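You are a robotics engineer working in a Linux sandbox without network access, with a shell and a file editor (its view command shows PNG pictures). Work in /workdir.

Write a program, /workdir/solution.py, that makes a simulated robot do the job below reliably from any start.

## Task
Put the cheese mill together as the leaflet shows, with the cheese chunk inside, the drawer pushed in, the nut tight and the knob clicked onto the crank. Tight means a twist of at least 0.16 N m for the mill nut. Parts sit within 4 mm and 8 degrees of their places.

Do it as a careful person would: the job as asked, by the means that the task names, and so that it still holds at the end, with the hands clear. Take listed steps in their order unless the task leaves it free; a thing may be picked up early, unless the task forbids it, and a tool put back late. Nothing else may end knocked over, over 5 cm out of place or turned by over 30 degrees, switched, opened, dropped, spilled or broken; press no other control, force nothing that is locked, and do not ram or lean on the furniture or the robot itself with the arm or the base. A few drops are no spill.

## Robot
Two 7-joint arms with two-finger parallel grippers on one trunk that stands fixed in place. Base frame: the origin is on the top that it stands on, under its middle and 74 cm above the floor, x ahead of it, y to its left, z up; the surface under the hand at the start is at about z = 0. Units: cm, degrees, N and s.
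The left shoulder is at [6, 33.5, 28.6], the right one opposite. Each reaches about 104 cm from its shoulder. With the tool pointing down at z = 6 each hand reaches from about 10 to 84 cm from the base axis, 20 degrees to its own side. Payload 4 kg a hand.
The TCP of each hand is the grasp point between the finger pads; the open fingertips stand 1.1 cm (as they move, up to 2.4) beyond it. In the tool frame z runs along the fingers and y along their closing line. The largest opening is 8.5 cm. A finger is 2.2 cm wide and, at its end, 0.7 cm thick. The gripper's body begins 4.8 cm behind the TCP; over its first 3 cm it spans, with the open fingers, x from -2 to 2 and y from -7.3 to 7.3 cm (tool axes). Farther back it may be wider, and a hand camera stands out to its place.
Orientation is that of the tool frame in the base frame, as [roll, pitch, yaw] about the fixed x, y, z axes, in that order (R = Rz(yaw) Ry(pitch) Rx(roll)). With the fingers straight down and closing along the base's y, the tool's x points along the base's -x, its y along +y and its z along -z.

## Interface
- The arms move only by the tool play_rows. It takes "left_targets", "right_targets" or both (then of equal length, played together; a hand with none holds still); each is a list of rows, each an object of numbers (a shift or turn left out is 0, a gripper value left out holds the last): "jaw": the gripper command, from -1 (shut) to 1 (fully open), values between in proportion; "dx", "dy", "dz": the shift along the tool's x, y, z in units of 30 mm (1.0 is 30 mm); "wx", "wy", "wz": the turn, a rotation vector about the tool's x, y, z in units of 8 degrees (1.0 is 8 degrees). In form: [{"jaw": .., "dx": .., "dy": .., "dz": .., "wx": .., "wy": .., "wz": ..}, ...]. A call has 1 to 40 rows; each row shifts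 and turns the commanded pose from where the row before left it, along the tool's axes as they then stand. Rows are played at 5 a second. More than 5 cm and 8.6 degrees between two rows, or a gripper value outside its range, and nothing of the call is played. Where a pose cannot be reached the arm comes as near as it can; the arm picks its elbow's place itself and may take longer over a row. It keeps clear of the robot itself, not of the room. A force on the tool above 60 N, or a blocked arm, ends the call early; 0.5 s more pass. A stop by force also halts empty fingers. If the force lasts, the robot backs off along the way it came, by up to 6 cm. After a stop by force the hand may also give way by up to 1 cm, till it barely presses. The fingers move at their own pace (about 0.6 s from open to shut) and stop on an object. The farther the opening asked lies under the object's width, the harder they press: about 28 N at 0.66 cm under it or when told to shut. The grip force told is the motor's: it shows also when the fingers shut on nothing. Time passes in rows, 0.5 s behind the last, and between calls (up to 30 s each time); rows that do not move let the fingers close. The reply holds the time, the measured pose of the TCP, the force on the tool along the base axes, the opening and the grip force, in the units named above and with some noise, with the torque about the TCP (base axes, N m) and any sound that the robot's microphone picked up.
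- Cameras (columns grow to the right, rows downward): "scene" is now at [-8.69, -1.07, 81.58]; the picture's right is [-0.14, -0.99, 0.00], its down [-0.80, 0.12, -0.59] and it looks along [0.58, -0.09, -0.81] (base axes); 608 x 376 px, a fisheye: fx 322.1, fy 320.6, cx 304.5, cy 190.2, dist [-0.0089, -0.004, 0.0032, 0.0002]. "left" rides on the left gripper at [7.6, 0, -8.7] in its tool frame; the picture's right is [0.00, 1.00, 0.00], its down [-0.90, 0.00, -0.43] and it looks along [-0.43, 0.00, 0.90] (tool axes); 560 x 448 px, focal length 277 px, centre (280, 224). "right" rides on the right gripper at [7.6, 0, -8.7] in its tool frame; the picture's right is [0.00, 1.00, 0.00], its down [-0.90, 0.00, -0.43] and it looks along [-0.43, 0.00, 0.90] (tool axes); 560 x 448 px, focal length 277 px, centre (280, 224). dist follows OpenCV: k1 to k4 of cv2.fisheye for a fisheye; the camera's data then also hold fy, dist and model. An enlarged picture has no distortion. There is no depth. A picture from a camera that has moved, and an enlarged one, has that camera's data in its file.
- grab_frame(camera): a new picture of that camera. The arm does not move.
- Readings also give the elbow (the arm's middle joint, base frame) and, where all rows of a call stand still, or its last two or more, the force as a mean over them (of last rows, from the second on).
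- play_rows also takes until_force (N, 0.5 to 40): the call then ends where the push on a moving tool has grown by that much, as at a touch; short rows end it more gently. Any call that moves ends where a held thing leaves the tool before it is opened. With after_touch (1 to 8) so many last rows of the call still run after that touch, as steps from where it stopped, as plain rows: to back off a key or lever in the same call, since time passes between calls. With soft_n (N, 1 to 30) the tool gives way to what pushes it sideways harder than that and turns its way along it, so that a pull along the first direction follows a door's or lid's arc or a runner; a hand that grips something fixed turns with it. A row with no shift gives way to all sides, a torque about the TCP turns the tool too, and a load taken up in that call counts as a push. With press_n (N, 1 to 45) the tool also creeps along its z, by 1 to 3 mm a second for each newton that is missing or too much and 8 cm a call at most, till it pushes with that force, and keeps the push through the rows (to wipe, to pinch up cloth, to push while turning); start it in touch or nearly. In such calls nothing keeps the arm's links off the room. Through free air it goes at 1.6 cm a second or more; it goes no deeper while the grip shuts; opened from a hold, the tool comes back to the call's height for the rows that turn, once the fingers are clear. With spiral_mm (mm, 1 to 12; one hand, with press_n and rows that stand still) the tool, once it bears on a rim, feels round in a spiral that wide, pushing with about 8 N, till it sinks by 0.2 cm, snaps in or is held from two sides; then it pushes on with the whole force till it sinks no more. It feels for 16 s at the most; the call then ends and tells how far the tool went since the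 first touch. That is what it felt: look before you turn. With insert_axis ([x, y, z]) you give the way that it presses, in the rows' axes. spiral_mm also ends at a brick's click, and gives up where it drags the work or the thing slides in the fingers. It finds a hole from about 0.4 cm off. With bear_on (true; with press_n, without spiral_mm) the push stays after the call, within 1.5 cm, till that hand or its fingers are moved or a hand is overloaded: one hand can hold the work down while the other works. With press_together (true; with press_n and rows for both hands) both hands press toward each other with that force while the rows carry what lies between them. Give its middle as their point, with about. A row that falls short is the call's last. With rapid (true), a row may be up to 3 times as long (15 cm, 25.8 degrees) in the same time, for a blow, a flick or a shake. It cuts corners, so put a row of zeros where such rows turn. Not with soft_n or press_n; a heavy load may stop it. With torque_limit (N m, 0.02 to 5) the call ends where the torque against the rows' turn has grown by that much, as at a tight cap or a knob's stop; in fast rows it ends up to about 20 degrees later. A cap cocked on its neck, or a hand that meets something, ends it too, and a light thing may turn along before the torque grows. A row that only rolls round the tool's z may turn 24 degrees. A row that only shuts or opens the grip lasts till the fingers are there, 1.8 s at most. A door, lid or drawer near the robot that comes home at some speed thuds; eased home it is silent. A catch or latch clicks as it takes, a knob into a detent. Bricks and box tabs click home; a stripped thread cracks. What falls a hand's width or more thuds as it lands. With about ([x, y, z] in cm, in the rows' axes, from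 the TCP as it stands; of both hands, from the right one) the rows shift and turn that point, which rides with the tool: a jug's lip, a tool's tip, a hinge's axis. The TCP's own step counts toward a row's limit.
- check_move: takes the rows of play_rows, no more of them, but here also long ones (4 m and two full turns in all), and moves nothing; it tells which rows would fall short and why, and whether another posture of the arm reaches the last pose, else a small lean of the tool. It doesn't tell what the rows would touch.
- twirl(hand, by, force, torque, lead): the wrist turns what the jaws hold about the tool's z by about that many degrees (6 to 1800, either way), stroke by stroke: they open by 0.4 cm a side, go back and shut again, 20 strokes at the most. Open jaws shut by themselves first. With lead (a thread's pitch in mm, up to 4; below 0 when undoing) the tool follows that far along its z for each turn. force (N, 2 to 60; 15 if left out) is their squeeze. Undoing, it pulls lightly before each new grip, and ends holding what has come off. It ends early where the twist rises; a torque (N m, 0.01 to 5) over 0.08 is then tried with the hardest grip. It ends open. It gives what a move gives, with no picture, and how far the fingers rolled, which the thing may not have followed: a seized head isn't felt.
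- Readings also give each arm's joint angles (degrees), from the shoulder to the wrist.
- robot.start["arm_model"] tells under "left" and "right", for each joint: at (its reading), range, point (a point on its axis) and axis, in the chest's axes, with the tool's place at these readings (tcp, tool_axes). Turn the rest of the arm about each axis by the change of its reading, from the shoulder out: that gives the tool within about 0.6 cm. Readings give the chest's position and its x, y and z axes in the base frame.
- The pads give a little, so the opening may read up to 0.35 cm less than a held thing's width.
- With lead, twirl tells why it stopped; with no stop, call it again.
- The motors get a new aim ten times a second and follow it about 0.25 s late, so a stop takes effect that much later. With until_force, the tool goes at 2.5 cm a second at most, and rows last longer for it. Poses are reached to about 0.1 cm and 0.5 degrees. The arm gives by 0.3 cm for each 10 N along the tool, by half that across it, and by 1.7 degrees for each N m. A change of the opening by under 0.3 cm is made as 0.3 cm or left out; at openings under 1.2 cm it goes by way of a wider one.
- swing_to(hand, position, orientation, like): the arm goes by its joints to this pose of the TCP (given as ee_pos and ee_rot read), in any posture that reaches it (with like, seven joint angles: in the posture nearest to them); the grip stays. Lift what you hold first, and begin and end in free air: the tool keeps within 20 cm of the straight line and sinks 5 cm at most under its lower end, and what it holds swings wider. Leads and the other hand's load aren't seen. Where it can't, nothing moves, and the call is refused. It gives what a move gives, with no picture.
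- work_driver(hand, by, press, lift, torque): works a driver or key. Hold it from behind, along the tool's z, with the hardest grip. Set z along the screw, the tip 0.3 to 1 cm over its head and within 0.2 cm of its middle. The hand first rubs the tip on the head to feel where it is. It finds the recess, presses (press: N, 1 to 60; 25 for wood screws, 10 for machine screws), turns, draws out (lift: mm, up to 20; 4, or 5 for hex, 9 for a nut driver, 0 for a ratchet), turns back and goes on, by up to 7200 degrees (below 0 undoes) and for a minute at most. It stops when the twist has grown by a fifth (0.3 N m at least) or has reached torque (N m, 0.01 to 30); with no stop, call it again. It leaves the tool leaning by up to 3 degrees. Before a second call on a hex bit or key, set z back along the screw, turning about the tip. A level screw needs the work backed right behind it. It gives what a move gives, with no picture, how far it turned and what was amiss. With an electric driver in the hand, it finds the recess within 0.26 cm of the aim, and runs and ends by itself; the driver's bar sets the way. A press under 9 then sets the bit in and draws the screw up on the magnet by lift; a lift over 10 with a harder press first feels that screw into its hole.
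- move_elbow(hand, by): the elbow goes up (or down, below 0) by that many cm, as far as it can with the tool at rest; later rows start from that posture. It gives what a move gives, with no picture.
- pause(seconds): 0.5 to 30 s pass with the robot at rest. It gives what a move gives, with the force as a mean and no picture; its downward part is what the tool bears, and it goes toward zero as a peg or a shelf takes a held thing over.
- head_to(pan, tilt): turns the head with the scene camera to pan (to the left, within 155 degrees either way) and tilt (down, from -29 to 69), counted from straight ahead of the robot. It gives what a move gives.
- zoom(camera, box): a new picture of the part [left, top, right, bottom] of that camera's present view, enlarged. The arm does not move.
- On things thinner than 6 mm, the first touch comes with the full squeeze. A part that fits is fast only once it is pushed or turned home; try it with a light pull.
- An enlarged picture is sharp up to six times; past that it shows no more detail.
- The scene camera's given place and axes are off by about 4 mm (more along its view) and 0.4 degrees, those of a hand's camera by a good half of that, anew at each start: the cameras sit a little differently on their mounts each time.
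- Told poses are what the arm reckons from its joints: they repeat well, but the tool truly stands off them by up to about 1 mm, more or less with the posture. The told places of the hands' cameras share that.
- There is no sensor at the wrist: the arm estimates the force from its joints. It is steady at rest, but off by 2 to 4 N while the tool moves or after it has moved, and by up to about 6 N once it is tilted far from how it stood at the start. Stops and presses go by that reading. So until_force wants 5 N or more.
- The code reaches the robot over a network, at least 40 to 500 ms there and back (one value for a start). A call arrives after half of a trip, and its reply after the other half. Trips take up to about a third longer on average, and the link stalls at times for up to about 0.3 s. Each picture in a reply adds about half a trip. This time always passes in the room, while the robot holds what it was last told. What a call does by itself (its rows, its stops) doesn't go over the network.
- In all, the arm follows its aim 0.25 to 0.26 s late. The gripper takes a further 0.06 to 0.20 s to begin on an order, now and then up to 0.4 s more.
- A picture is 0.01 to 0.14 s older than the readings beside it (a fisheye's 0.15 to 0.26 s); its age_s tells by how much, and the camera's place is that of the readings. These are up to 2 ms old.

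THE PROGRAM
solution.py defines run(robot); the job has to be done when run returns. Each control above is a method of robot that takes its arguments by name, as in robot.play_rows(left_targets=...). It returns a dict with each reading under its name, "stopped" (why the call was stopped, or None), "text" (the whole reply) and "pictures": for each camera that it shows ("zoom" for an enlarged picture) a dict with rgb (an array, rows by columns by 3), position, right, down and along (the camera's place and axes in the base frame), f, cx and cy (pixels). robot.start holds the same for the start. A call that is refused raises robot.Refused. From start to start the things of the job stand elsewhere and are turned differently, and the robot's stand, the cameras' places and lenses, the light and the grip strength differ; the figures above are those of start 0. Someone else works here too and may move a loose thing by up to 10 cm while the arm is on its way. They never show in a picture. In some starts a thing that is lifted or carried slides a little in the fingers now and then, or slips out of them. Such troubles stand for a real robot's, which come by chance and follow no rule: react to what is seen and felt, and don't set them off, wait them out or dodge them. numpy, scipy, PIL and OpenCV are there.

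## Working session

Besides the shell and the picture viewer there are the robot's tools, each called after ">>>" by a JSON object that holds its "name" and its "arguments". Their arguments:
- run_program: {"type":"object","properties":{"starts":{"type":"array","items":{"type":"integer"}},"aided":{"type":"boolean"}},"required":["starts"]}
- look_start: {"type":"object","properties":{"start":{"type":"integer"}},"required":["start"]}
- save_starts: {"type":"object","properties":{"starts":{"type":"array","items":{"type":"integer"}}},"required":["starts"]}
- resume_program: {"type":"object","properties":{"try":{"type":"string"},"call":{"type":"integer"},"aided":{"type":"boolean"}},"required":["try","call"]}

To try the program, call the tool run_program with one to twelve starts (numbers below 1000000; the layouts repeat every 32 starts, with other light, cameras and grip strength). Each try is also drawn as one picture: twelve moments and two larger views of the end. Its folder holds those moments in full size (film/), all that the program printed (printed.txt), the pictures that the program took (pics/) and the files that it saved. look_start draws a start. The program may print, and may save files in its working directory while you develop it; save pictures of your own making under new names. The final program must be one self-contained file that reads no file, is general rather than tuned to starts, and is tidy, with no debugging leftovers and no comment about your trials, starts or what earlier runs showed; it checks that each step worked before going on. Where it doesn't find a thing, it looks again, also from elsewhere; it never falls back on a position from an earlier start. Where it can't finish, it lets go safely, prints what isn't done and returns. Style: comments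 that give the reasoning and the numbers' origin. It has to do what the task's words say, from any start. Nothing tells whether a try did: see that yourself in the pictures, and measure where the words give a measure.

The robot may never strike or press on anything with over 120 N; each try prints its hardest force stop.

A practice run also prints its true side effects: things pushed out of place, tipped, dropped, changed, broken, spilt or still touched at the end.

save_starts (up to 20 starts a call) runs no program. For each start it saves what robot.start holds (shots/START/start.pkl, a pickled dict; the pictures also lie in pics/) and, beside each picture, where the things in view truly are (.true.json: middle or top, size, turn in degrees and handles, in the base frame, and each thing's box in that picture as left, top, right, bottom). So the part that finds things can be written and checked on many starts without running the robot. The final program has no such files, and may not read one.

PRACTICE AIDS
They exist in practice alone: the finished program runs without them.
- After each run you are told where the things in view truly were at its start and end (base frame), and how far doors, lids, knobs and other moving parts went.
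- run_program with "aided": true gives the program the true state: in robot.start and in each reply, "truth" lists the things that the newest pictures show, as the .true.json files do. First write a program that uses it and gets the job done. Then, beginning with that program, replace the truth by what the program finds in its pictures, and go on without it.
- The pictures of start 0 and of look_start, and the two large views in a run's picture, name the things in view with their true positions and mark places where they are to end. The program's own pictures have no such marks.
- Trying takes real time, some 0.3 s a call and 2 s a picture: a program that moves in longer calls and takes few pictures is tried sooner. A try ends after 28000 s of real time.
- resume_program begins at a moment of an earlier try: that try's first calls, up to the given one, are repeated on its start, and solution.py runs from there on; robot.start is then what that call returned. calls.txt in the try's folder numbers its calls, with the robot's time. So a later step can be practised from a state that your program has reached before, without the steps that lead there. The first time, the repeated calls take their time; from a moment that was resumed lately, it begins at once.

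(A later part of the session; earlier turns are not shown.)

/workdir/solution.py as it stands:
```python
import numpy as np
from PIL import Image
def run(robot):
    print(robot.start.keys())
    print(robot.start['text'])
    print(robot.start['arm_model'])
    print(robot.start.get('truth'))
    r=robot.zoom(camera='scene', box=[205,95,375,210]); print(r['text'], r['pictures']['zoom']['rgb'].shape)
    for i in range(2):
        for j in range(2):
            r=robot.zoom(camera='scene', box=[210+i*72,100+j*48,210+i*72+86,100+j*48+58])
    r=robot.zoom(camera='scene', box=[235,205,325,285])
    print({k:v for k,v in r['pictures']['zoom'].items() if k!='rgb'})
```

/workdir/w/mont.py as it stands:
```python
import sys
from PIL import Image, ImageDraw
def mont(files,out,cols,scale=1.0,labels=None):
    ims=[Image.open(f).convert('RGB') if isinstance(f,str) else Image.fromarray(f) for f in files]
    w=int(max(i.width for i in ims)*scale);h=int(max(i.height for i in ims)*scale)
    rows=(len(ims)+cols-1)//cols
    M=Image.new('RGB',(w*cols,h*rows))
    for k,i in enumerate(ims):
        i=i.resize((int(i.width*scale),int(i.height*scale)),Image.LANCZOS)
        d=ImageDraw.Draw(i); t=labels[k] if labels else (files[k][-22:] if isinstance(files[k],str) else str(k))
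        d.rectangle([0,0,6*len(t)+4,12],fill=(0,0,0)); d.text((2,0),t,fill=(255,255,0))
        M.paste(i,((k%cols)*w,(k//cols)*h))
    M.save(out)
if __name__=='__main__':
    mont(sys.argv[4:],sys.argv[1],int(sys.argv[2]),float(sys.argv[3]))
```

View /workdir/w/m1.png

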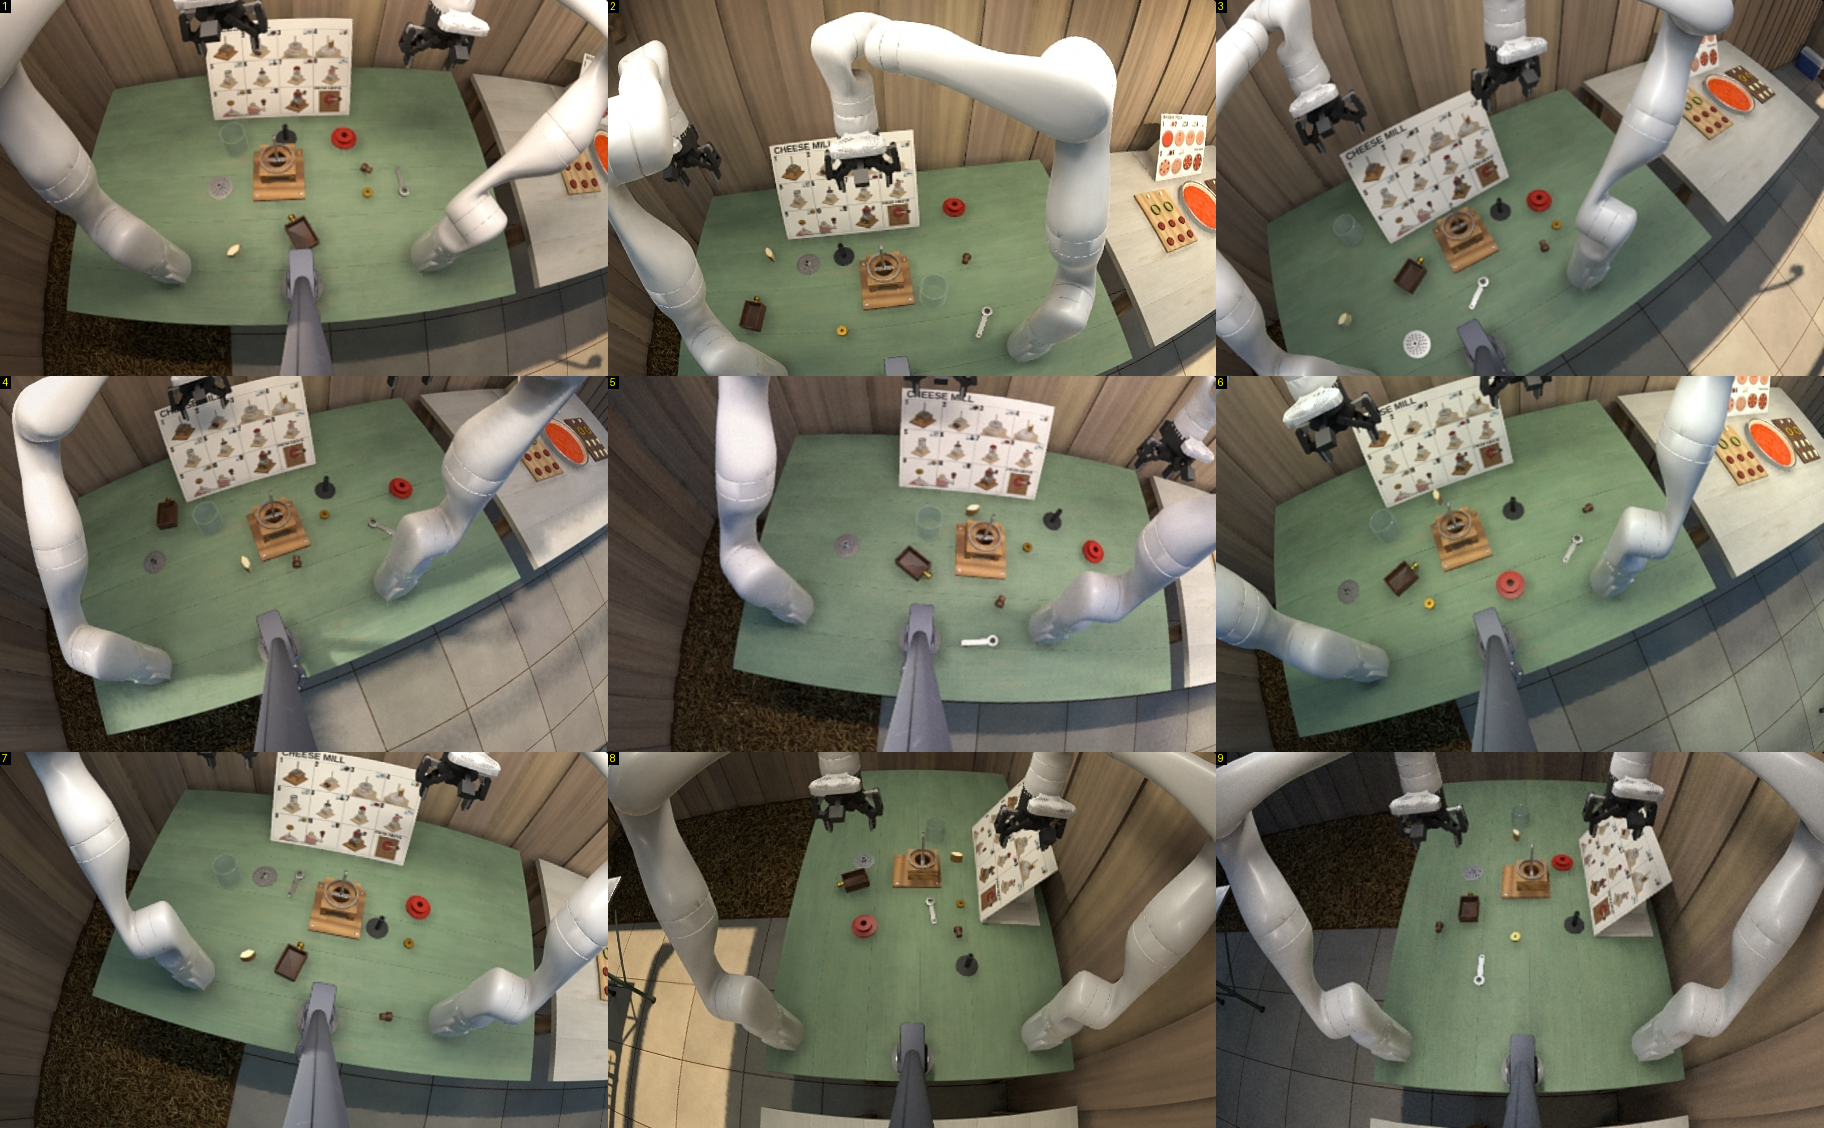

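View /workdir/w/m2.png

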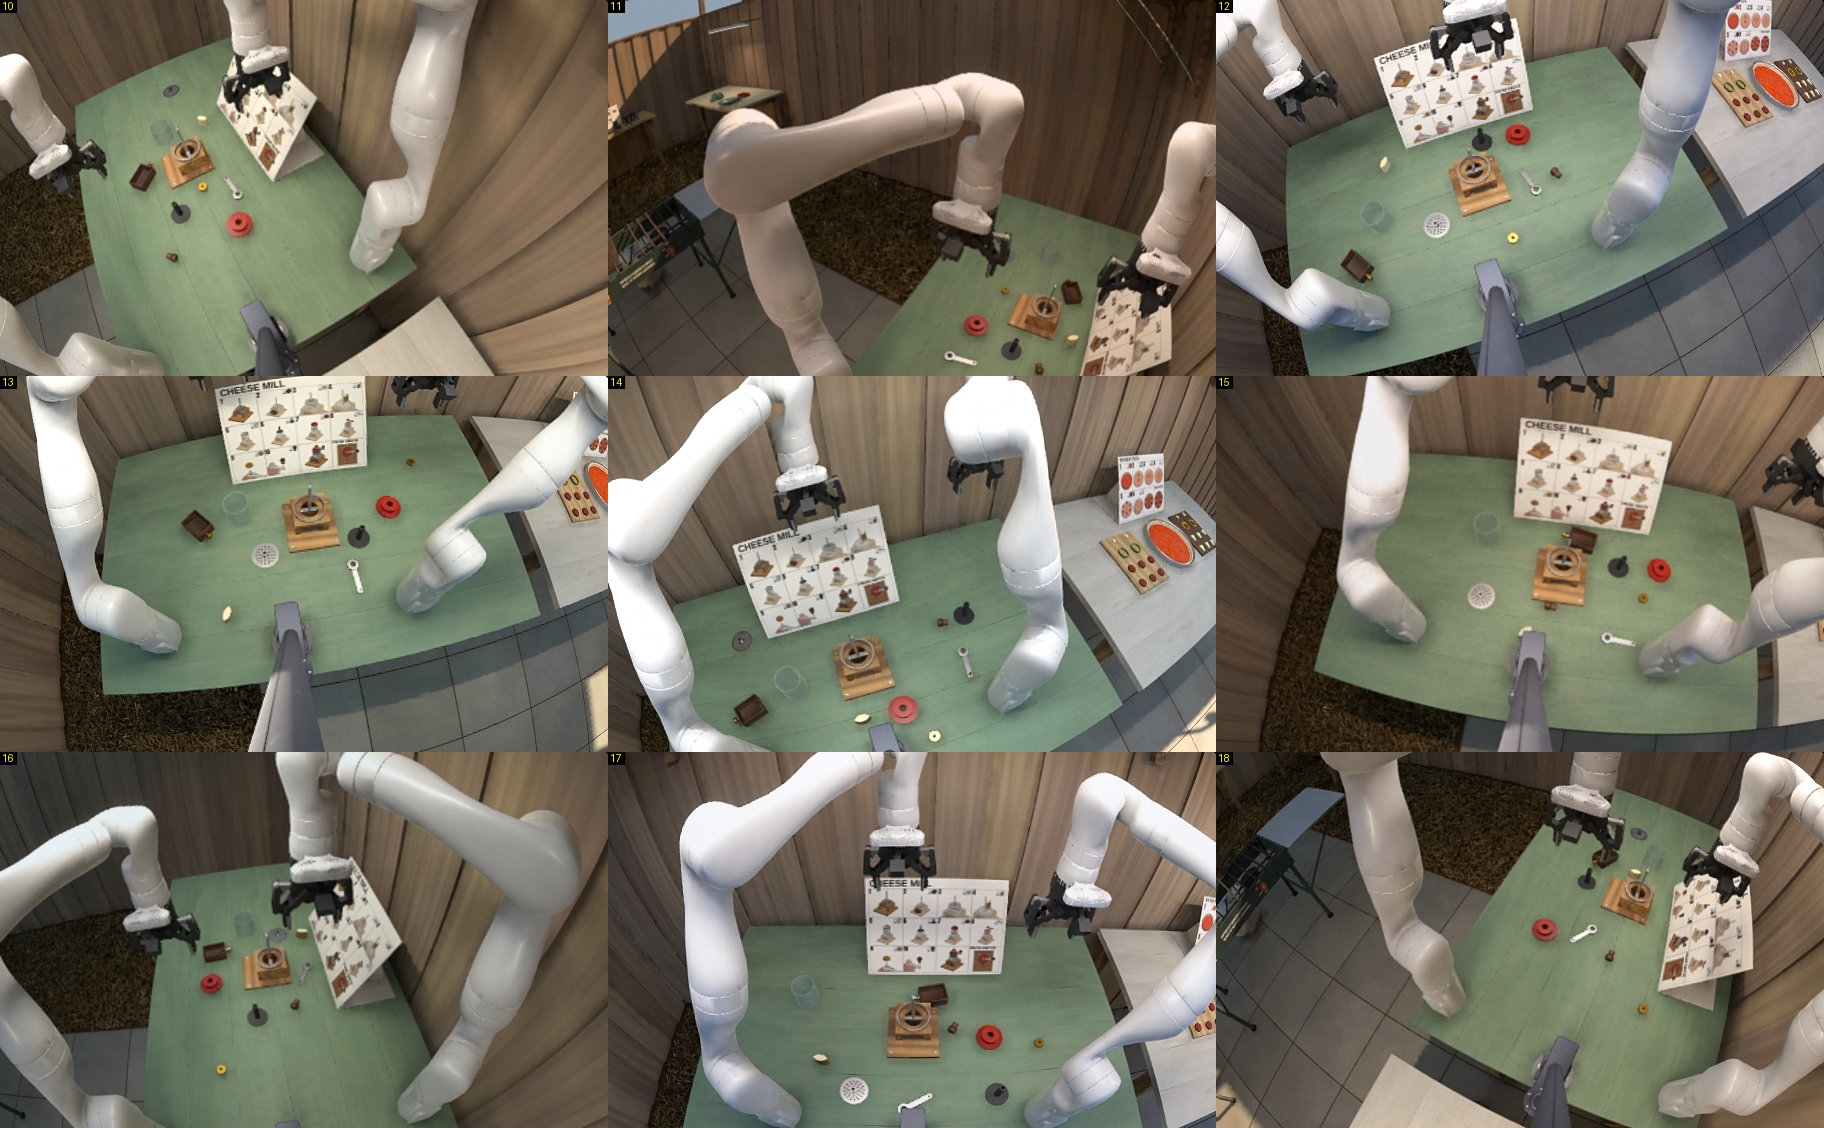

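```bash
cd /workdir; cat > w/x0.py <<'E'
import numpy as np, os, time
from scipy.spatial.transform import Rotation as Rot
def unit(v): v=np.asarray(v,float); return v/np.linalg.norm(v)
def Rz(d): return Rot.from_euler('z',d,degrees=True).as_matrix()
def Ry(d): return Rot.from_euler('y',d,degrees=True).as_matrix()
def down(yaw,tilt=0):
    # tool x (camera side) points to heading yaw; tilt>0: camera side rises, fingers point to the heading
    return Rz(yaw)@Ry(-tilt)@np.diag([1.,-1,-1])
class B:
    def __init__(s,robot): s.r=robot; s.last=robot.start
    def call(s,n,**k):
        r=getattr(s.r,n)(**k)
        if 'left_ee_pos' in r: s.last=r
        return r
    def pose(s,h): return np.array(s.last[h+'_ee_pos'],float),Rot.from_euler('xyz',s.last[h+'_ee_rot'],degrees=True).as_matrix()
    def rows(s,h,p,R,step=3.,ang=8.):
        p0,R0=s.pose(h); p=np.asarray(p,float); R=R0 if R is None else R
        w=Rot.from_matrix(R0.T@R).as_rotvec(degrees=True)
        n=int(max(1,np.ceil(np.linalg.norm(p-p0)/step),np.ceil(np.linalg.norm(w)/ang)))
        out=[]
        for i in range(n):
            d=(R0@Rot.from_rotvec(w*i/n,degrees=True).as_matrix()).T@(p-p0)/n/3
            out.append(dict(dx=d[0],dy=d[1],dz=d[2],wx=w[0]/n/8,wy=w[1]/n/8,wz=w[2]/n/8))
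        return [{k:float(v) for k,v in r.items()} for r in out]
    def move(s,h,p,R=None,step=3.,ang=8.,**k):
        rows=s.rows(h,p,R,step,ang)
        for i in range(0,len(rows),40):
            r=s.call('play_rows',**{h+'_targets':rows[i:i+40]},**k)
        s.show(h,r,p)
        return r
    def show(s,h,r,p=None):
        print(h,'t',r['t'],'want',None if p is None else np.round(p,2),'at',r[h+'_ee_pos'],r[h+'_ee_rot'],'q',r[h+'_joint angles'],'F',r[h+'_contact_force'],'open',r[h+'_opening'],r[h+'_grasp_force'],r['stopped'])
    def jaw(s,h,w):
        r=s.call('play_rows',**{h+'_targets':[dict(jaw=float(np.clip(w/8.5*2-1,-1,1)))]}); s.show(h,r); return r
    def swing(s,h,p,R,like=None):
        k={} if like is None else dict(like=[float(x) for x in like])
        r=s.call('swing_to',hand=h,position=[float(x) for x in p],orientation=[float(x) for x in Rot.from_matrix(R).as_euler('xyz',degrees=True)],**k); s.show(h,r,p); return r
    def zoomat(s,h,P,half):
        p,R=s.pose(h); c=R.T@(np.asarray(P,float)-p)-[7.6,0,-8.7]
        z=c@[-.43,0,.903]; u=280+277.4*c[1]/z; v=224+277.4*(c@[-.903,0,-.43])/z; k=277.4*half/z
        return s.call('zoom',camera=h,box=[int(max(0,u-k)),int(max(0,v-k)),int(min(560,u+k)),int(min(448,v+k))])
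E
cat w/x0.py > solution.py; cat >> solution.py <<'E'
def run(robot):
    print(os.getcwd(), os.path.exists('/workdir/w/x0.py'))
    b=B(robot); T={t['name'].split()[-1]:t for t in robot.start['truth']}
    r=b.move('left',[33,22,30]); print(r['text']); print(r.keys(), r['pictures'].keys())
    r=robot.check_move(left_targets=b.rows('left',[120,20,10],None,100)); print(r)
    for h,names in (('left',['chunk','barrel','drawer','disc']),('right',['nut','plate','knob','lid','crank'])):
        if h=='right': b.move('left',[35,35,35],down(180))
        for n in names:
            c=np.array(T[n]['centre']); 
            for yaw in (180,):
                p,R=b.pose(h); b.move(h,[c[0],c[1],16],down(yaw))
                b.move(h,[c[0],c[1],T[n]['foot_top_z'][1]+4],down(yaw))
                b.zoomat(h,c,max(T[n]['size'])*.65)
                b.move(h,[c[0],c[1],16],down(yaw))
    b.move('right',[20,-20,28],down(180))
    b.move('right',[31,-3,28],down(180))
    r=b.call('grab_frame',camera='right'); print(r.keys()); print(r['text'])
    r=b.call('head_to',pan=0,tilt=60); print(r['pictures'].keys())
E
```

```text
(no output)
```

>>> {"name": "run_program", "arguments": {"starts": [0], "aided": true}}

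```text
start 0: the program ran to its end; ended at 52 s after 43 calls; force stops 0; side effects: none; picture: runs/004_start0/film.png
truly, at the start (base frame, cm): mill drawer middle [22.8, 34.5, 1.7], turned 159.0 degrees; grating disc middle [15.8, 8.4, 0.8], turned -26.0 degrees; cheese chunk middle [45.3, 22.1, 1.7], turned -104.0 degrees; mill barrel middle [32.5, 17.4, 3.5], turned -119.0 degrees; press plate middle [31.2, -24.2, 3.3], turned -63.0 degrees; mill lid middle [20.1, -21.1, 1.3], turned 32.0 degrees; mill crank middle [6.8, -15.0, 0.9], turned -84.0 degrees; crank knob middle [36.5, -15.2, 1.3], turned -46.0 degrees; mill nut middle [34.0, -33.6, 0.7], turned 7.0 degrees; leaflet middle [56.8, -5.8, 13.3], turned -98.0 degrees
truly, at the end (base frame, cm): mill drawer middle [22.8, 34.5, 1.7], turned 159.0 degrees; grating disc middle [15.8, 8.4, 0.8], turned -26.0 degrees; cheese chunk middle [45.3, 22.1, 1.7], turned -104.0 degrees; mill barrel middle [32.5, 17.4, 3.5], turned -119.0 degrees; press plate middle [31.2, -24.2, 3.3], turned -63.0 degrees; mill lid middle [20.1, -21.1, 1.3], turned 32.0 degrees; mill crank middle [6.8, -15.0, 0.9], turned -84.0 degrees; crank knob middle [36.5, -15.2, 1.3], turned -46.0 degrees; mill nut middle [34.0, -33.6, 0.7], turned 7.0 degrees; leaflet middle [56.8, -5.8, 13.3], turned -98.0 degrees
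] F [-1.2, 0.4, 0.1] open 8.53 0.2 None
right t 30.8 want [ 31.2 -24.2  16. ] at [31.2, -24.17, 15.98] [-179.7, -0.3, 180.0] q [-40.1, 27.3, -78.4, 128.3, 34.9, 51.9, 119.5] F [-0.4, 0.9, 0.6] open 8.53 0.0 None
right t 31.8 want [ 31.2 -24.2  10.6] at [31.26, -24.23, 10.56] [179.8, 0.0, -180.0] q [-29.6, 31.8, -65.5, 133.8, 45.9, 41.6, 110.1] F [-1.0, -0.1, 0.3] open 8.53 0.2 None
right t 32.9 want [ 31.2 -24.2  16. ] at [31.1, -24.19, 16.04] [179.8, 0.2, 179.9] q [-41.5, 26.7, -79.1, 129.0, 34.6, 50.8, 120.1] F [0.7, 2.3, -0.3] open 8.53 0.0 None
right t 34.2 want [ 36.5 -15.2  16. ] at [36.5, -15.16, 15.92] [-179.6, -0.2, -180.0] q [-15.4, 34.0, -66.5, 114.6, 37.8, 57.2, 110.0] F [1.1, -0.6, 0.9] open 8.53 0.1 None
right t 35.8 want [ 36.5 -15.2   6.6] at [36.49, -15.2, 6.63] [179.9, -0.2, -180.0] q [-6.7, 42.3, -53.5, 121.3, 51.6, 43.4, 99.0] F [-1.6, 2.2, 1.8] open 8.53 0.0 None
right t 37.2 want [ 36.5 -15.2  16. ] at [36.47, -15.23, 16.06] [179.9, 0.2, 179.9] q [-16.2, 33.4, -66.6, 115.1, 37.4, 56.3, 110.6] F [0.3, -0.2, 0.0] open 8.53 0.1 None
right t 39.0 want [ 20.1 -21.1  16. ] at [20.19, -21.14, 15.82] [179.9, 0.3, 179.9] q [-46.6, 16.8, -98.5, 140.7, 24.5, 44.2, 109.6] F [0.1, 0.9, 0.2] open 8.53 0.0 None
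right t 40.5 want [ 20.1 -21.1   6.6] at [20.17, -21.13, 11.9] [-179.9, -0.1, -179.7] q [-25.1, 28.8, -86.0, 145.1, 45.3, 42.5, 83.1] F [-0.8, -0.1, 1.4] open 8.53 0.1 None
right t 41.5 want [ 20.1 -21.1  16. ] at [20.13, -21.05, 16.07] [-179.9, -0.2, -179.8] q [-38.0, 29.2, -102.6, 140.1, 36.4, 53.1, 89.9] F [-1.5, 0.5, -0.2] open 8.53 0.0 None
right t 43.1 want [  6.8 -15.   16. ] at [6.77, -14.91, 15.9] [179.9, 0.3, 179.7] q [-12.9, 7.9, -103.6, 141.1, 12.1, 41.3, 79.7] F [0.4, 0.3, 0.6] open 8.53 0.1 None
right t 45.5 want [  6.8 -15.    5.9] at [6.83, -14.94, 12.48] [-179.6, 0.0, 180.0] q [19.6, 26.2, -87.1, 144.8, 41.1, 42.0, 40.4] F [-0.7, -0.1, -0.6] open 8.53 0.1 None
right t 46.6 want [  6.8 -15.   16. ] at [6.78, -15.04, 15.97] [179.8, 0.1, -180.0] q [6.2, 26.7, -103.5, 141.2, 34.5, 50.8, 45.4] F [-0.2, 0.8, -2.0] open 8.53 0.0 None
right t 48.6 want [ 20 -20  28] at [20.01, -19.96, 28.03] [179.7, -0.1, 179.9] q [-26.0, 49.4, -131.5, 122.7, 34.8, 93.9, 65.1] F [-0.8, -0.7, -1.1] open 8.53 0.0 None
right t 50.7 want [31 -3 28] at [31.0, -3.0, 27.82] [-179.5, 0.0, 179.9] q [2.4, 51.9, -101.6, 95.0, 50.7, 96.5, 76.4] F [-0.7, 1.3, 1.0] open 8.53 0.0 None
dict_keys(['stopped', 'text', 'taken', 'truth', 'pictures'])
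taken
dict_keys([])
```

```bash
cd /workdir; head -c 3800 runs/004_start0/printed.txt; ls runs/004_start0/pics | grep png; python3 w/mont.py w/m1.png 3 0.7 runs/004_start0/pics/*zoom.png
```

```text
/workdir/runs/004_start0 True
left t 1.6 want [33 22 30] at [33.01, 22.05, 30.03] [-179.9, 0.2, -179.9] q [-11.4, -0.3, -32.7, 108.2, -0.2, 71.9, 158.7] F [0.5, 1.2, -0.1] open 8.53 0.1 None
t: 1.6
left_ee_pos: [33.01, 22.05, 30.03]
left_ee_rot: [-179.9, 0.2, -179.9]
left_contact_force: [0.5, 1.2, -0.1]
left_torque: [-0.13, 0.1, -0.09]
left_opening: 8.53
left_grasp_force: 0.1
left_joint angles: [-11.4, -0.3, -32.7, 108.2, -0.2, 71.9, 158.7]
left_elbow: [5.31, 33.49, 70.71]
right_ee_pos: [46.44, -28.19, 33.74]
right_ee_rot: [180.0, 0.0, -180.0]
right_contact_force: [0.0, 0.5, 0.1]
right_torque: [-0.07, -0.01, 0.0]
right_opening: 8.53
right_grasp_force: 0.1
right_joint angles: [-40.4, 32.5, -80.4, 84.0, 32.0, 89.9, 141.8]
right_elbow: [22.11, -48.11, 64.39]
left joints allow a turn about the tool's z of: [10.0, -330.0]
chest position: [0.0, 0.0, 28.58]
chest axes: [[1.0, 0.0, 0.0], [0.0, 1.0, 0.0], [0.0, 0.0, 1.0]]
head pan, tilt: [-8.3, 54.0]
dict_keys(['stopped', 'text', 't', 'left_ee_pos', 'left_ee_rot', 'left_contact_force', 'left_torque', 'left_opening', 'left_grasp_force', 'left_joint angles', 'left_elbow', 'right_ee_pos', 'right_ee_rot', 'right_contact_force', 'right_torque', 'right_opening', 'right_grasp_force', 'right_joint angles', 'right_elbow', "left joints allow a turn about the tool's z of", 'chest position', 'chest axes', 'head pan, tilt', 'truth', 'pictures']) dict_keys([])
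{'stopped': None, 'text': 'left hand would fall short: row 1 (row 1: joint 4 at its end (1 is at the shoulder); short by 46.0 cm and 0.0 degrees; no clear posture reaches the last pose from here)', 'left hand would fall short': 'row 1 (row 1: joint 4 at its end (1 is at the shoulder); short by 46.0 cm and 0.0 degrees; no clear posture reaches the last pose from here)', 'truth': [{'name': 'mill drawer', 'centre': [22.8, 34.5, 1.7], 'size': [5.8, 10.0, 3.3], 'yaw': 159.0, 'tilt': 0, 'foot_top_z': [0.0, 3.3]}, {'name': 'grating disc', 'centre': [15.8, 8.4, 0.8], 'size': [7.4, 7.4, 1.6], 'yaw': -26.0, 'tilt': 0, 'foot_top_z': [0.0, 1.6]}, {'name': 'cheese chunk', 'centre': [45.3, 22.1, 1.7], 'size': [1.9, 4.2, 3.4], 'yaw': -104.0, 'tilt': 0, 'foot_top_z': [0.0, 3.4]}, {'name': 'mill barrel', 'centre': [32.5, 17.4, 3.5], 'size': [7.4, 7.4, 7.0], 'yaw': -119.0, 'tilt': 0, 'foot_top_z': [0.0, 7.0]}, {'name': 'press plate', 'centre': [31.2, -24.2, 3.3], 'size': [6.3, 6.3, 6.6], 'yaw': -63.0, 'tilt': 0, 'foot_top_z': [0.0, 6.6]}, {'name': 'mill lid', 'centre': [20.1, -21.1, 1.3], 'size': [7.6, 7.6, 2.6], 'yaw': 32.0, 'tilt': 0, 'foot_top_z': [0.0, 2.6]}, {'name': 'mill crank', 'centre': [6.8, -15.0, 0.9], 'size': [9.4, 3.1, 1.9], 'yaw': -84.0, 'tilt': 0, 'foot_top_z': [0.0, 1.9]}, {'name': 'crank knob', 'centre': [36.5, -15.2, 1.3], 'size': [2.5, 2.5, 3.1], 'yaw': -46.0, 'tilt': 95, 'foot_top_z': [-0.1, 2.6]}, {'name': 'mill nut', 'centre': [34.0, -33.6, 0.7], 'size': [2.9, 2.9, 1.4], 'yaw': 7.0, 'tilt': 0, 'foot_top_z': [0.0, 1.4]}, {'name': 'leaflet', 'centre': [56.8, -5.8, 13.3], 'size': [42.0, 19.3, 26.5], 'yaw': -98.0, 'tilt': 0, 'foot_top_z': [0.0, 26.5]}], 'pictures': {}}
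left t 3.8 want [45.3 22.1 16. ] at [45.24, 22.09, 15.89] [180.0, -0.3, 180.0] q [-5.1, 26.7, -28.4, 105.8, 15.7, 51.7, 149.4] F [0.4, 2.0, -0.2] open 8.53 0.1 None
left t 5.0 want [45.3 22.1  7.4] at [45.34, 22.08, 7.42] [180.0, 0.0, -180.0] q [-1.4, 35.3, -23.9, 111.5, 22.5, 37.7, 143.4] F [1.4, 1.7, 0.4] open 8.53 0.1 None
left t 6.2 want [45.3 22.1 16. ] at [45.25, 22.08, 16.09] [-179.9, 0.1, -180.0] q [-6.2, 26.6, -30.0, 106.0, 16.6, 51.6, 148.5] F [0.1, 2.5, -1.3] open 8.53 0.1 None
left t 7.8 want [32.5 17.4 16. ] at [32.47, 17.45, 15.93] [179.9, 0.2, -180.0] q [2.7, 15.3, -33.3, 123.3, 12.3, 44.3, 136.1] F [0.1, 1.9, -0.5] open 8.53 0.0 None
left t 8.9 want [32.5 17.4 11. ]000_left.png
000_right.png
000_scene.png
005_zoom.png
010_zoom.png
015_zoom.png
020_zoom.png
026_zoom.png
031_zoom.png
036_zoom.png
040_zoom.png
045_zoom.png
050_right.png
```

View /workdir/w/m1.png

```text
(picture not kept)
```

```bash
cd /workdir
cat > w/kin.py <<'E'
import numpy as np
from scipy.spatial.transform import Rotation as Rot
class Kin:
    def __init__(s,m,chest):
        s.at=np.array(m['at']); s.rng=np.array(m['range']); s.pt=np.array(m['point'])+chest
        s.ax=np.array(m['axis']); s.ax/=np.linalg.norm(s.ax,axis=1)[:,None]
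        s.tcp=np.array(m['tcp'])+chest; s.R=np.array(m['tool_axes']).T
        s.K=np.array([np.cross(np.eye(3),a) for a in s.ax])
    def fk(s,q):
        q=np.atleast_2d(q); n=len(q); R=np.tile(np.eye(3),(n,1,1)); t=np.zeros((n,3)); P=[];A=[]
        for j in range(7):
            P.append(R@s.pt[j]+t); A.append(R@s.ax[j])
            a=np.radians(q[:,j]-s.at[j])[:,None,None]
            E=np.eye(3)+np.sin(a)*s.K[j]+(1-np.cos(a))*(s.K[j]@s.K[j])
            R=R@E; t=P[-1]-R@s.pt[j]
        return R@s.tcp+t,R@s.R,np.stack(P,1),np.stack(A,1)
    def ik(s,p,R,q,margin=3,it=60):
        q=np.array(np.atleast_2d(q),float)
        for i in range(it):
            t,Q,P,A=s.fk(q)
            e=np.hstack([p-t,30*Rot.from_matrix(R@Q.transpose(0,2,1)).as_rotvec()])
            J=np.concatenate([np.cross(A,t[:,None]-P),30*A],2).transpose(0,2,1)
            d=np.degrees((J.transpose(0,2,1)@np.linalg.solve(J@J.transpose(0,2,1)+2*np.eye(6),e[...,None]))[...,0])
            d*=np.minimum(1,20/np.abs(d).max(1,keepdims=True).clip(1e-9))
            q=np.clip(q+d,s.rng[:,0]+margin,s.rng[:,1]-margin)
        return q,np.linalg.norm(e,axis=1)
E
python3 - <<'E'
import sys,pickle,numpy as np; sys.path.insert(0,'w')
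np.set_printoptions(precision=2,suppress=True,linewidth=150)
from kin import *
for i in (0,5,9):
  s=pickle.load(open(f'shots/{i}/start.pkl','rb'))
  for h in ('left','right'):
    k=Kin(s['arm_model'][h],np.array(s['chest position']))
    t,R,P,A=k.fk(np.zeros(7)); 
    if i==0: print(h,t,R[0],P[0],A[0],sep='\n')
    print(i,h,s[h+'_joint angles'])
s=pickle.load(open(f'shots/0/start.pkl','rb'))
k=Kin(s['arm_model']['right'],np.array(s['chest position']))
print(k.fk([2.4, 51.9, -101.6, 95.0, 50.7, 96.5, 76.4])[0],k.fk([19.6, 26.2, -87.1, 144.8, 41.1, 42.0, 40.4])[0])
E
cat > solution.py <<'E'
import sys; sys.path.insert(0,'/workdir/w')
from x0 import *
from kin import Kin
def run(robot):
    b=B(robot); T={t['name'].split()[-1]:t for t in robot.start['truth']}
    K={h:Kin(robot.start['arm_model'][h],np.array(robot.start['chest position'])) for h in ('left','right')}
    rng=np.random.default_rng(0)
    def view(h,c,yaw,elev,dist,half):
        R=down(yaw,90-elev+25.5); along=R@[-.43,0,.903]
        p=np.array(c)-along*dist-R@[7.6,0,-8.7]
        q0=np.array(b.last[h+'_joint angles'])
        q,e=K[h].ik(p,R,q0+rng.normal(0,50,(60,7)))
        P=K[h].fk(q)[2]; ok=(e<.1)&(P[:,3,2]>35)
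        if not ok.any(): print('no ik',c,yaw); return
        q=q[ok]; q=q[np.argmin(np.abs(q-q0).sum(1))]
        try:
            b.move(h,np.r_[b.pose(h)[0][:2],32]); b.swing(h,[p[0],p[1],32],R,q); b.move(h,p,R); b.call('pause',seconds=.5)
            r=b.zoomat(h,c,half); print('VIEW',c,yaw,elev)
        except robot.Refused as x: print('refused',x)
    b.move('left',[30,50,35])
    M=np.array([32.3,-0.3,0])
    for yaw,elev,dist in ((0,30,30),(0,55,30),(90,40,28),(90,75,32),(180,88,32),(45,35,30),(-45,70,32)):
        view('right',M+[0,0,8],yaw,elev,dist,11)
    for n,yaws in (('plate',(0,90)),('lid',(90,)),('crank',(180,135)),('knob',(44,134)),('nut',(0,))):
        for yaw in yaws:
            view('right',T[n]['centre'],yaw,35,20,max(T[n]['size'])*.65)
    view('right',[0,0,15],160,35,35,25)
    b.move('right',np.r_[b.pose('right')[0][:2],35]); b.swing('right',[30,-45,35],down(180))
    for n,yaws in (('drawer',(-21,-111)),('disc',(-90,)),('barrel',(-90,)),('chunk',(-14,-104))):
        for yaw in yaws:
            view('left',T[n]['centre'],yaw,35,20,max(T[n]['size'])*.7)
E
```

```text
left
[[  5.99  32.87 133.04]]
[[-1.  0. -0.]
 [-0. -1. -0.]
 [-0. -0.  1.]]
[[  6.    33.    15.75]
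 [  6.    33.54  28.58]
 [  6.    34.18  49.63]
 [  6.    33.54  70.66]
 [  6.    32.9   91.5 ]
 [  6.    32.88 102.09]
 [  6.    32.87 118.84]]
[[ 0.  0. -1.]
 [-0.  1.  0.]
 [-0.  0.  1.]
 [-0.  1. -0.]
 [-0.  0.  1.]
 [-0.  1. -0.]
 [-0. -0.  1.]]
0 left [0.4, 17.2, -35.0, 79.8, 9.8, 86.0, 145.1]
right
[[  5.99 -32.85 133.04]]
[[-1.  0.  0.]
 [-0. -1.  0.]
 [ 0.  0.  1.]]
[[  6.   -33.    15.75]
 [  6.   -33.54  28.58]
 [  6.   -34.17  49.62]
 [  5.99 -33.53  70.66]
 [  5.99 -32.9   91.5 ]
 [  5.99 -32.88 102.09]
 [  5.99 -32.85 118.84]]
[[ 0.  0.  1.]
 [-0.  1.  0.]
 [-0.  0. -1.]
 [-0.  1. -0.]
 [-0. -0. -1.]
 [-0.  1. -0.]
 [-0. -0. -1.]]
0 right [-40.5, 32.5, -80.4, 84.0, 32.0, 89.9, 141.8]
5 left [38.7, 29.5, -1.7, 55.3, 0.8, 95.2, 139.9]
5 right [-5.2, 5.3, 30.1, 94.1, -2.7, 81.4, -144.4]
9 left [-23.4, 21.1, -64.7, 85.8, 19.1, 85.0, 138.5]
9 right [-19.2, 15.2, -53.2, 81.9, 12.2, 88.8, 146.7]
[[31.02 -2.99 27.84]] [[  6.8  -14.91  12.49]]
```

>>> {"name": "run_program", "arguments": {"starts": [0], "aided": true}}

```text
start 0: the program ran to its end; ended at 133 s after 71 calls; force stops 0; side effects: none; picture: runs/005_start0/film.png
truly, at the start (base frame, cm): mill drawer middle [22.8, 34.5, 1.7], turned 159.0 degrees; grating disc middle [15.8, 8.4, 0.8], turned -26.0 degrees; cheese chunk middle [45.3, 22.1, 1.7], turned -104.0 degrees; mill barrel middle [32.5, 17.4, 3.5], turned -119.0 degrees; press plate middle [31.2, -24.2, 3.3], turned -63.0 degrees; mill lid middle [20.1, -21.1, 1.3], turned 32.0 degrees; mill crank middle [6.8, -15.0, 0.9], turned -84.0 degrees; crank knob middle [36.5, -15.2, 1.3], turned -46.0 degrees; mill nut middle [34.0, -33.6, 0.7], turned 7.0 degrees; leaflet middle [56.8, -5.8, 13.3], turned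 -98.0 degrees
truly, at the end (base frame, cm): mill drawer middle [22.8, 34.5, 1.7], turned 159.0 degrees; grating disc middle [15.8, 8.4, 0.8], turned -26.0 degrees; cheese chunk middle [45.3, 22.1, 1.7], turned -104.0 degrees; mill barrel middle [32.5, 17.4, 3.5], turned -119.0 degrees; press plate middle [27.5, -29.7, 3.3], turned -63.0 degrees; mill lid middle [20.1, -21.1, 1.3], turned 32.0 degrees; mill crank middle [6.8, -15.0, 0.9], turned -84.0 degrees; crank knob middle [36.5, -15.2, 1.3], turned -46.0 degrees; mill nut middle [34.0, -33.6, 0.7], turned 7.0 degrees; leaflet middle [60.9, -6.1, 13.3], turned -89.0 degrees
5.0] F [-1.3, -4.9, 1.1] open 8.53 0.0 None
right t 96.6 want [20.07 -7.31 26.13] at [20.07, -7.24, 26.07] [-179.5, -80.4, 159.9] q [6.0, 47.4, -21.1, 104.2, 145.1, -95.5, -30.3] F [-0.9, -3.6, 1.8] open 8.53 0.0 None
VIEW [0, 0, 15] 160 35
right t 99.0 want [20.12 -7.27 35.  ] at [20.14, -7.23, 35.04] [-180.0, -80.0, 160.2] q [4.6, 37.1, -22.8, 101.2, 140.6, -105.4, -38.2] F [-4.5, -5.9, 0.7] open 8.53 0.1 None
right t 106.0 want [ 30 -45  35] at [30.0, -44.98, 34.97] [-179.9, 0.1, -179.8] q [-138.2, -39.6, -55.8, 102.8, 147.5, -100.2, 83.3] F [-1.7, 0.7, -0.8] open 8.53 0.0 None
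left t 106.8 want [30.   49.94 32.  ] at [30.0, 49.92, 31.99] [180.0, 0.0, -180.0] q [-98.0, 42.8, -114.0, 104.3, 38.6, 95.0, 160.7] F [-0.4, 1.3, 0.2] open 8.53 0.1 None
refused it found no way there; nothing moved
left t 107.7 want [30.   49.92 32.  ] at [30.0, 49.92, 32.03] [180.0, 0.0, -180.0] q [-98.1, 42.8, -114.0, 104.2, 38.6, 95.0, 160.8] F [-0.4, 1.6, 0.1] open 8.53 0.1 None
left t 111.1 want [26.05 42.96 32.  ] at [26.09, 42.97, 31.97] [-178.6, -80.4, -112.3] q [-82.3, 56.0, -55.8, 94.1, -12.5, 110.2, 127.6] F [1.4, 4.7, 0.7] open 8.53 0.0 None
left t 113.7 want [26.05 42.96  4.23] at [25.86, 42.95, 4.25] [178.9, -80.8, -109.9] q [-76.6, 86.3, -42.6, 87.9, 9.2, 93.0, 138.5] F [2.5, 6.1, 0.1] open 8.53 0.0 None
VIEW [22.8, 34.5, 1.7] -111 35
no ik [15.8, 8.4, 0.8] -90
left t 117.7 want [25.89 42.96 32.  ] at [25.87, 42.96, 32.03] [178.8, -80.5, -109.7] q [-82.5, 55.9, -55.8, 94.3, -12.5, 110.3, 127.4] F [1.6, 5.4, 1.6] open 8.53 0.2 None
left t 120.6 want [32.5  26.47 32.  ] at [32.51, 26.49, 32.04] [179.9, -80.6, -90.0] q [-84.9, 52.8, -67.6, 120.6, -29.7, 68.7, 123.7] F [1.8, 5.4, 1.7] open 8.53 0.2 None
left t 123.1 want [32.5  26.47  6.03] at [32.49, 26.46, 5.91] [-179.5, -80.5, -90.5] q [-74.7, 85.4, -43.1, 115.3, -9.6, 50.9, 140.3] F [2.2, 5.4, 2.3] open 8.53 0.0 None
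VIEW [32.5, 17.4, 3.5] -90 35
no ik [45.3, 22.1, 1.7] -14
left t 126.8 want [32.49 26.47 32.  ] at [32.49, 26.46, 32.01] [-179.5, -80.1, -90.5] q [-85.3, 52.8, -68.3, 120.7, -29.3, 68.2, 123.0] F [1.9, 4.3, 1.3] open 8.53 0.0 None
left t 129.4 want [47.49 30.9  32.  ] at [47.55, 30.85, 32.0] [-179.7, -80.5, -104.3] q [-50.8, 56.2, -42.2, 78.9, -34.0, 98.3, 122.3] F [2.9, 4.2, -0.2] open 8.53 0.1 None
left t 132.0 want [47.49 30.9   4.23] at [47.39, 30.89, 4.21] [-179.5, -80.7, -104.5] q [-46.4, 84.5, -33.2, 72.7, -21.4, 86.6, 140.3] F [1.9, 5.4, -0.2] open 8.53 0.0 None
VIEW [45.3, 22.1, 1.7] -104 35
```

```bash
cd /workdir; grep -v "^left t\|^right t" runs/005_start0/printed.txt; grep -v None runs/005_start0/printed.txt | grep " t "; ls runs/005_start0/pics | grep png | tr '\n' ' '; python3 w/mont.py w/m1.png 4 0.75 runs/005_start0/pics/*zoom.png
```

```text
refused it found no way there; nothing moved
refused it found no way there; nothing moved
VIEW [32.3 -0.3  8. ] 90 40
VIEW [32.3 -0.3  8. ] 90 75
VIEW [32.3 -0.3  8. ] 180 88
no ik [32.3 -0.3  8. ] 45
VIEW [32.3 -0.3  8. ] -45 70
no ik [31.2, -24.2, 3.3] 0
VIEW [31.2, -24.2, 3.3] 90 35
VIEW [20.1, -21.1, 1.3] 90 35
VIEW [6.8, -15.0, 0.9] 180 35
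refused it found no way there; nothing moved
no ik [36.5, -15.2, 1.3] 44
VIEW [36.5, -15.2, 1.3] 134 35
no ik [34.0, -33.6, 0.7] 0
VIEW [0, 0, 15] 160 35
refused it found no way there; nothing moved
VIEW [22.8, 34.5, 1.7] -111 35
no ik [15.8, 8.4, 0.8] -90
VIEW [32.5, 17.4, 3.5] -90 35
no ik [45.3, 22.1, 1.7] -14
VIEW [45.3, 22.1, 1.7] -104 35
right t 80.2 want [ 15.87 -15.     3.43] at [15.88, -15.03, 4.99] [-179.3, -80.9, 179.3] q [14.1, 74.3, -14.1, 99.4, 164.9, -83.5, -15.2] F [-2.5, -4.9, 1.6] open 8.53 0.0 stopped in row 10 (right hand): the arm was blocked; the commanded pose is now the measured one
000_left.png 000_right.png 000_scene.png 012_zoom.png 018_zoom.png 024_zoom.png 030_zoom.png 036_zoom.png 043_zoom.png 049_zoom.png 058_zoom.png 064_zoom.png 075_zoom.png 081_zoom.png 087_zoom.png 
```

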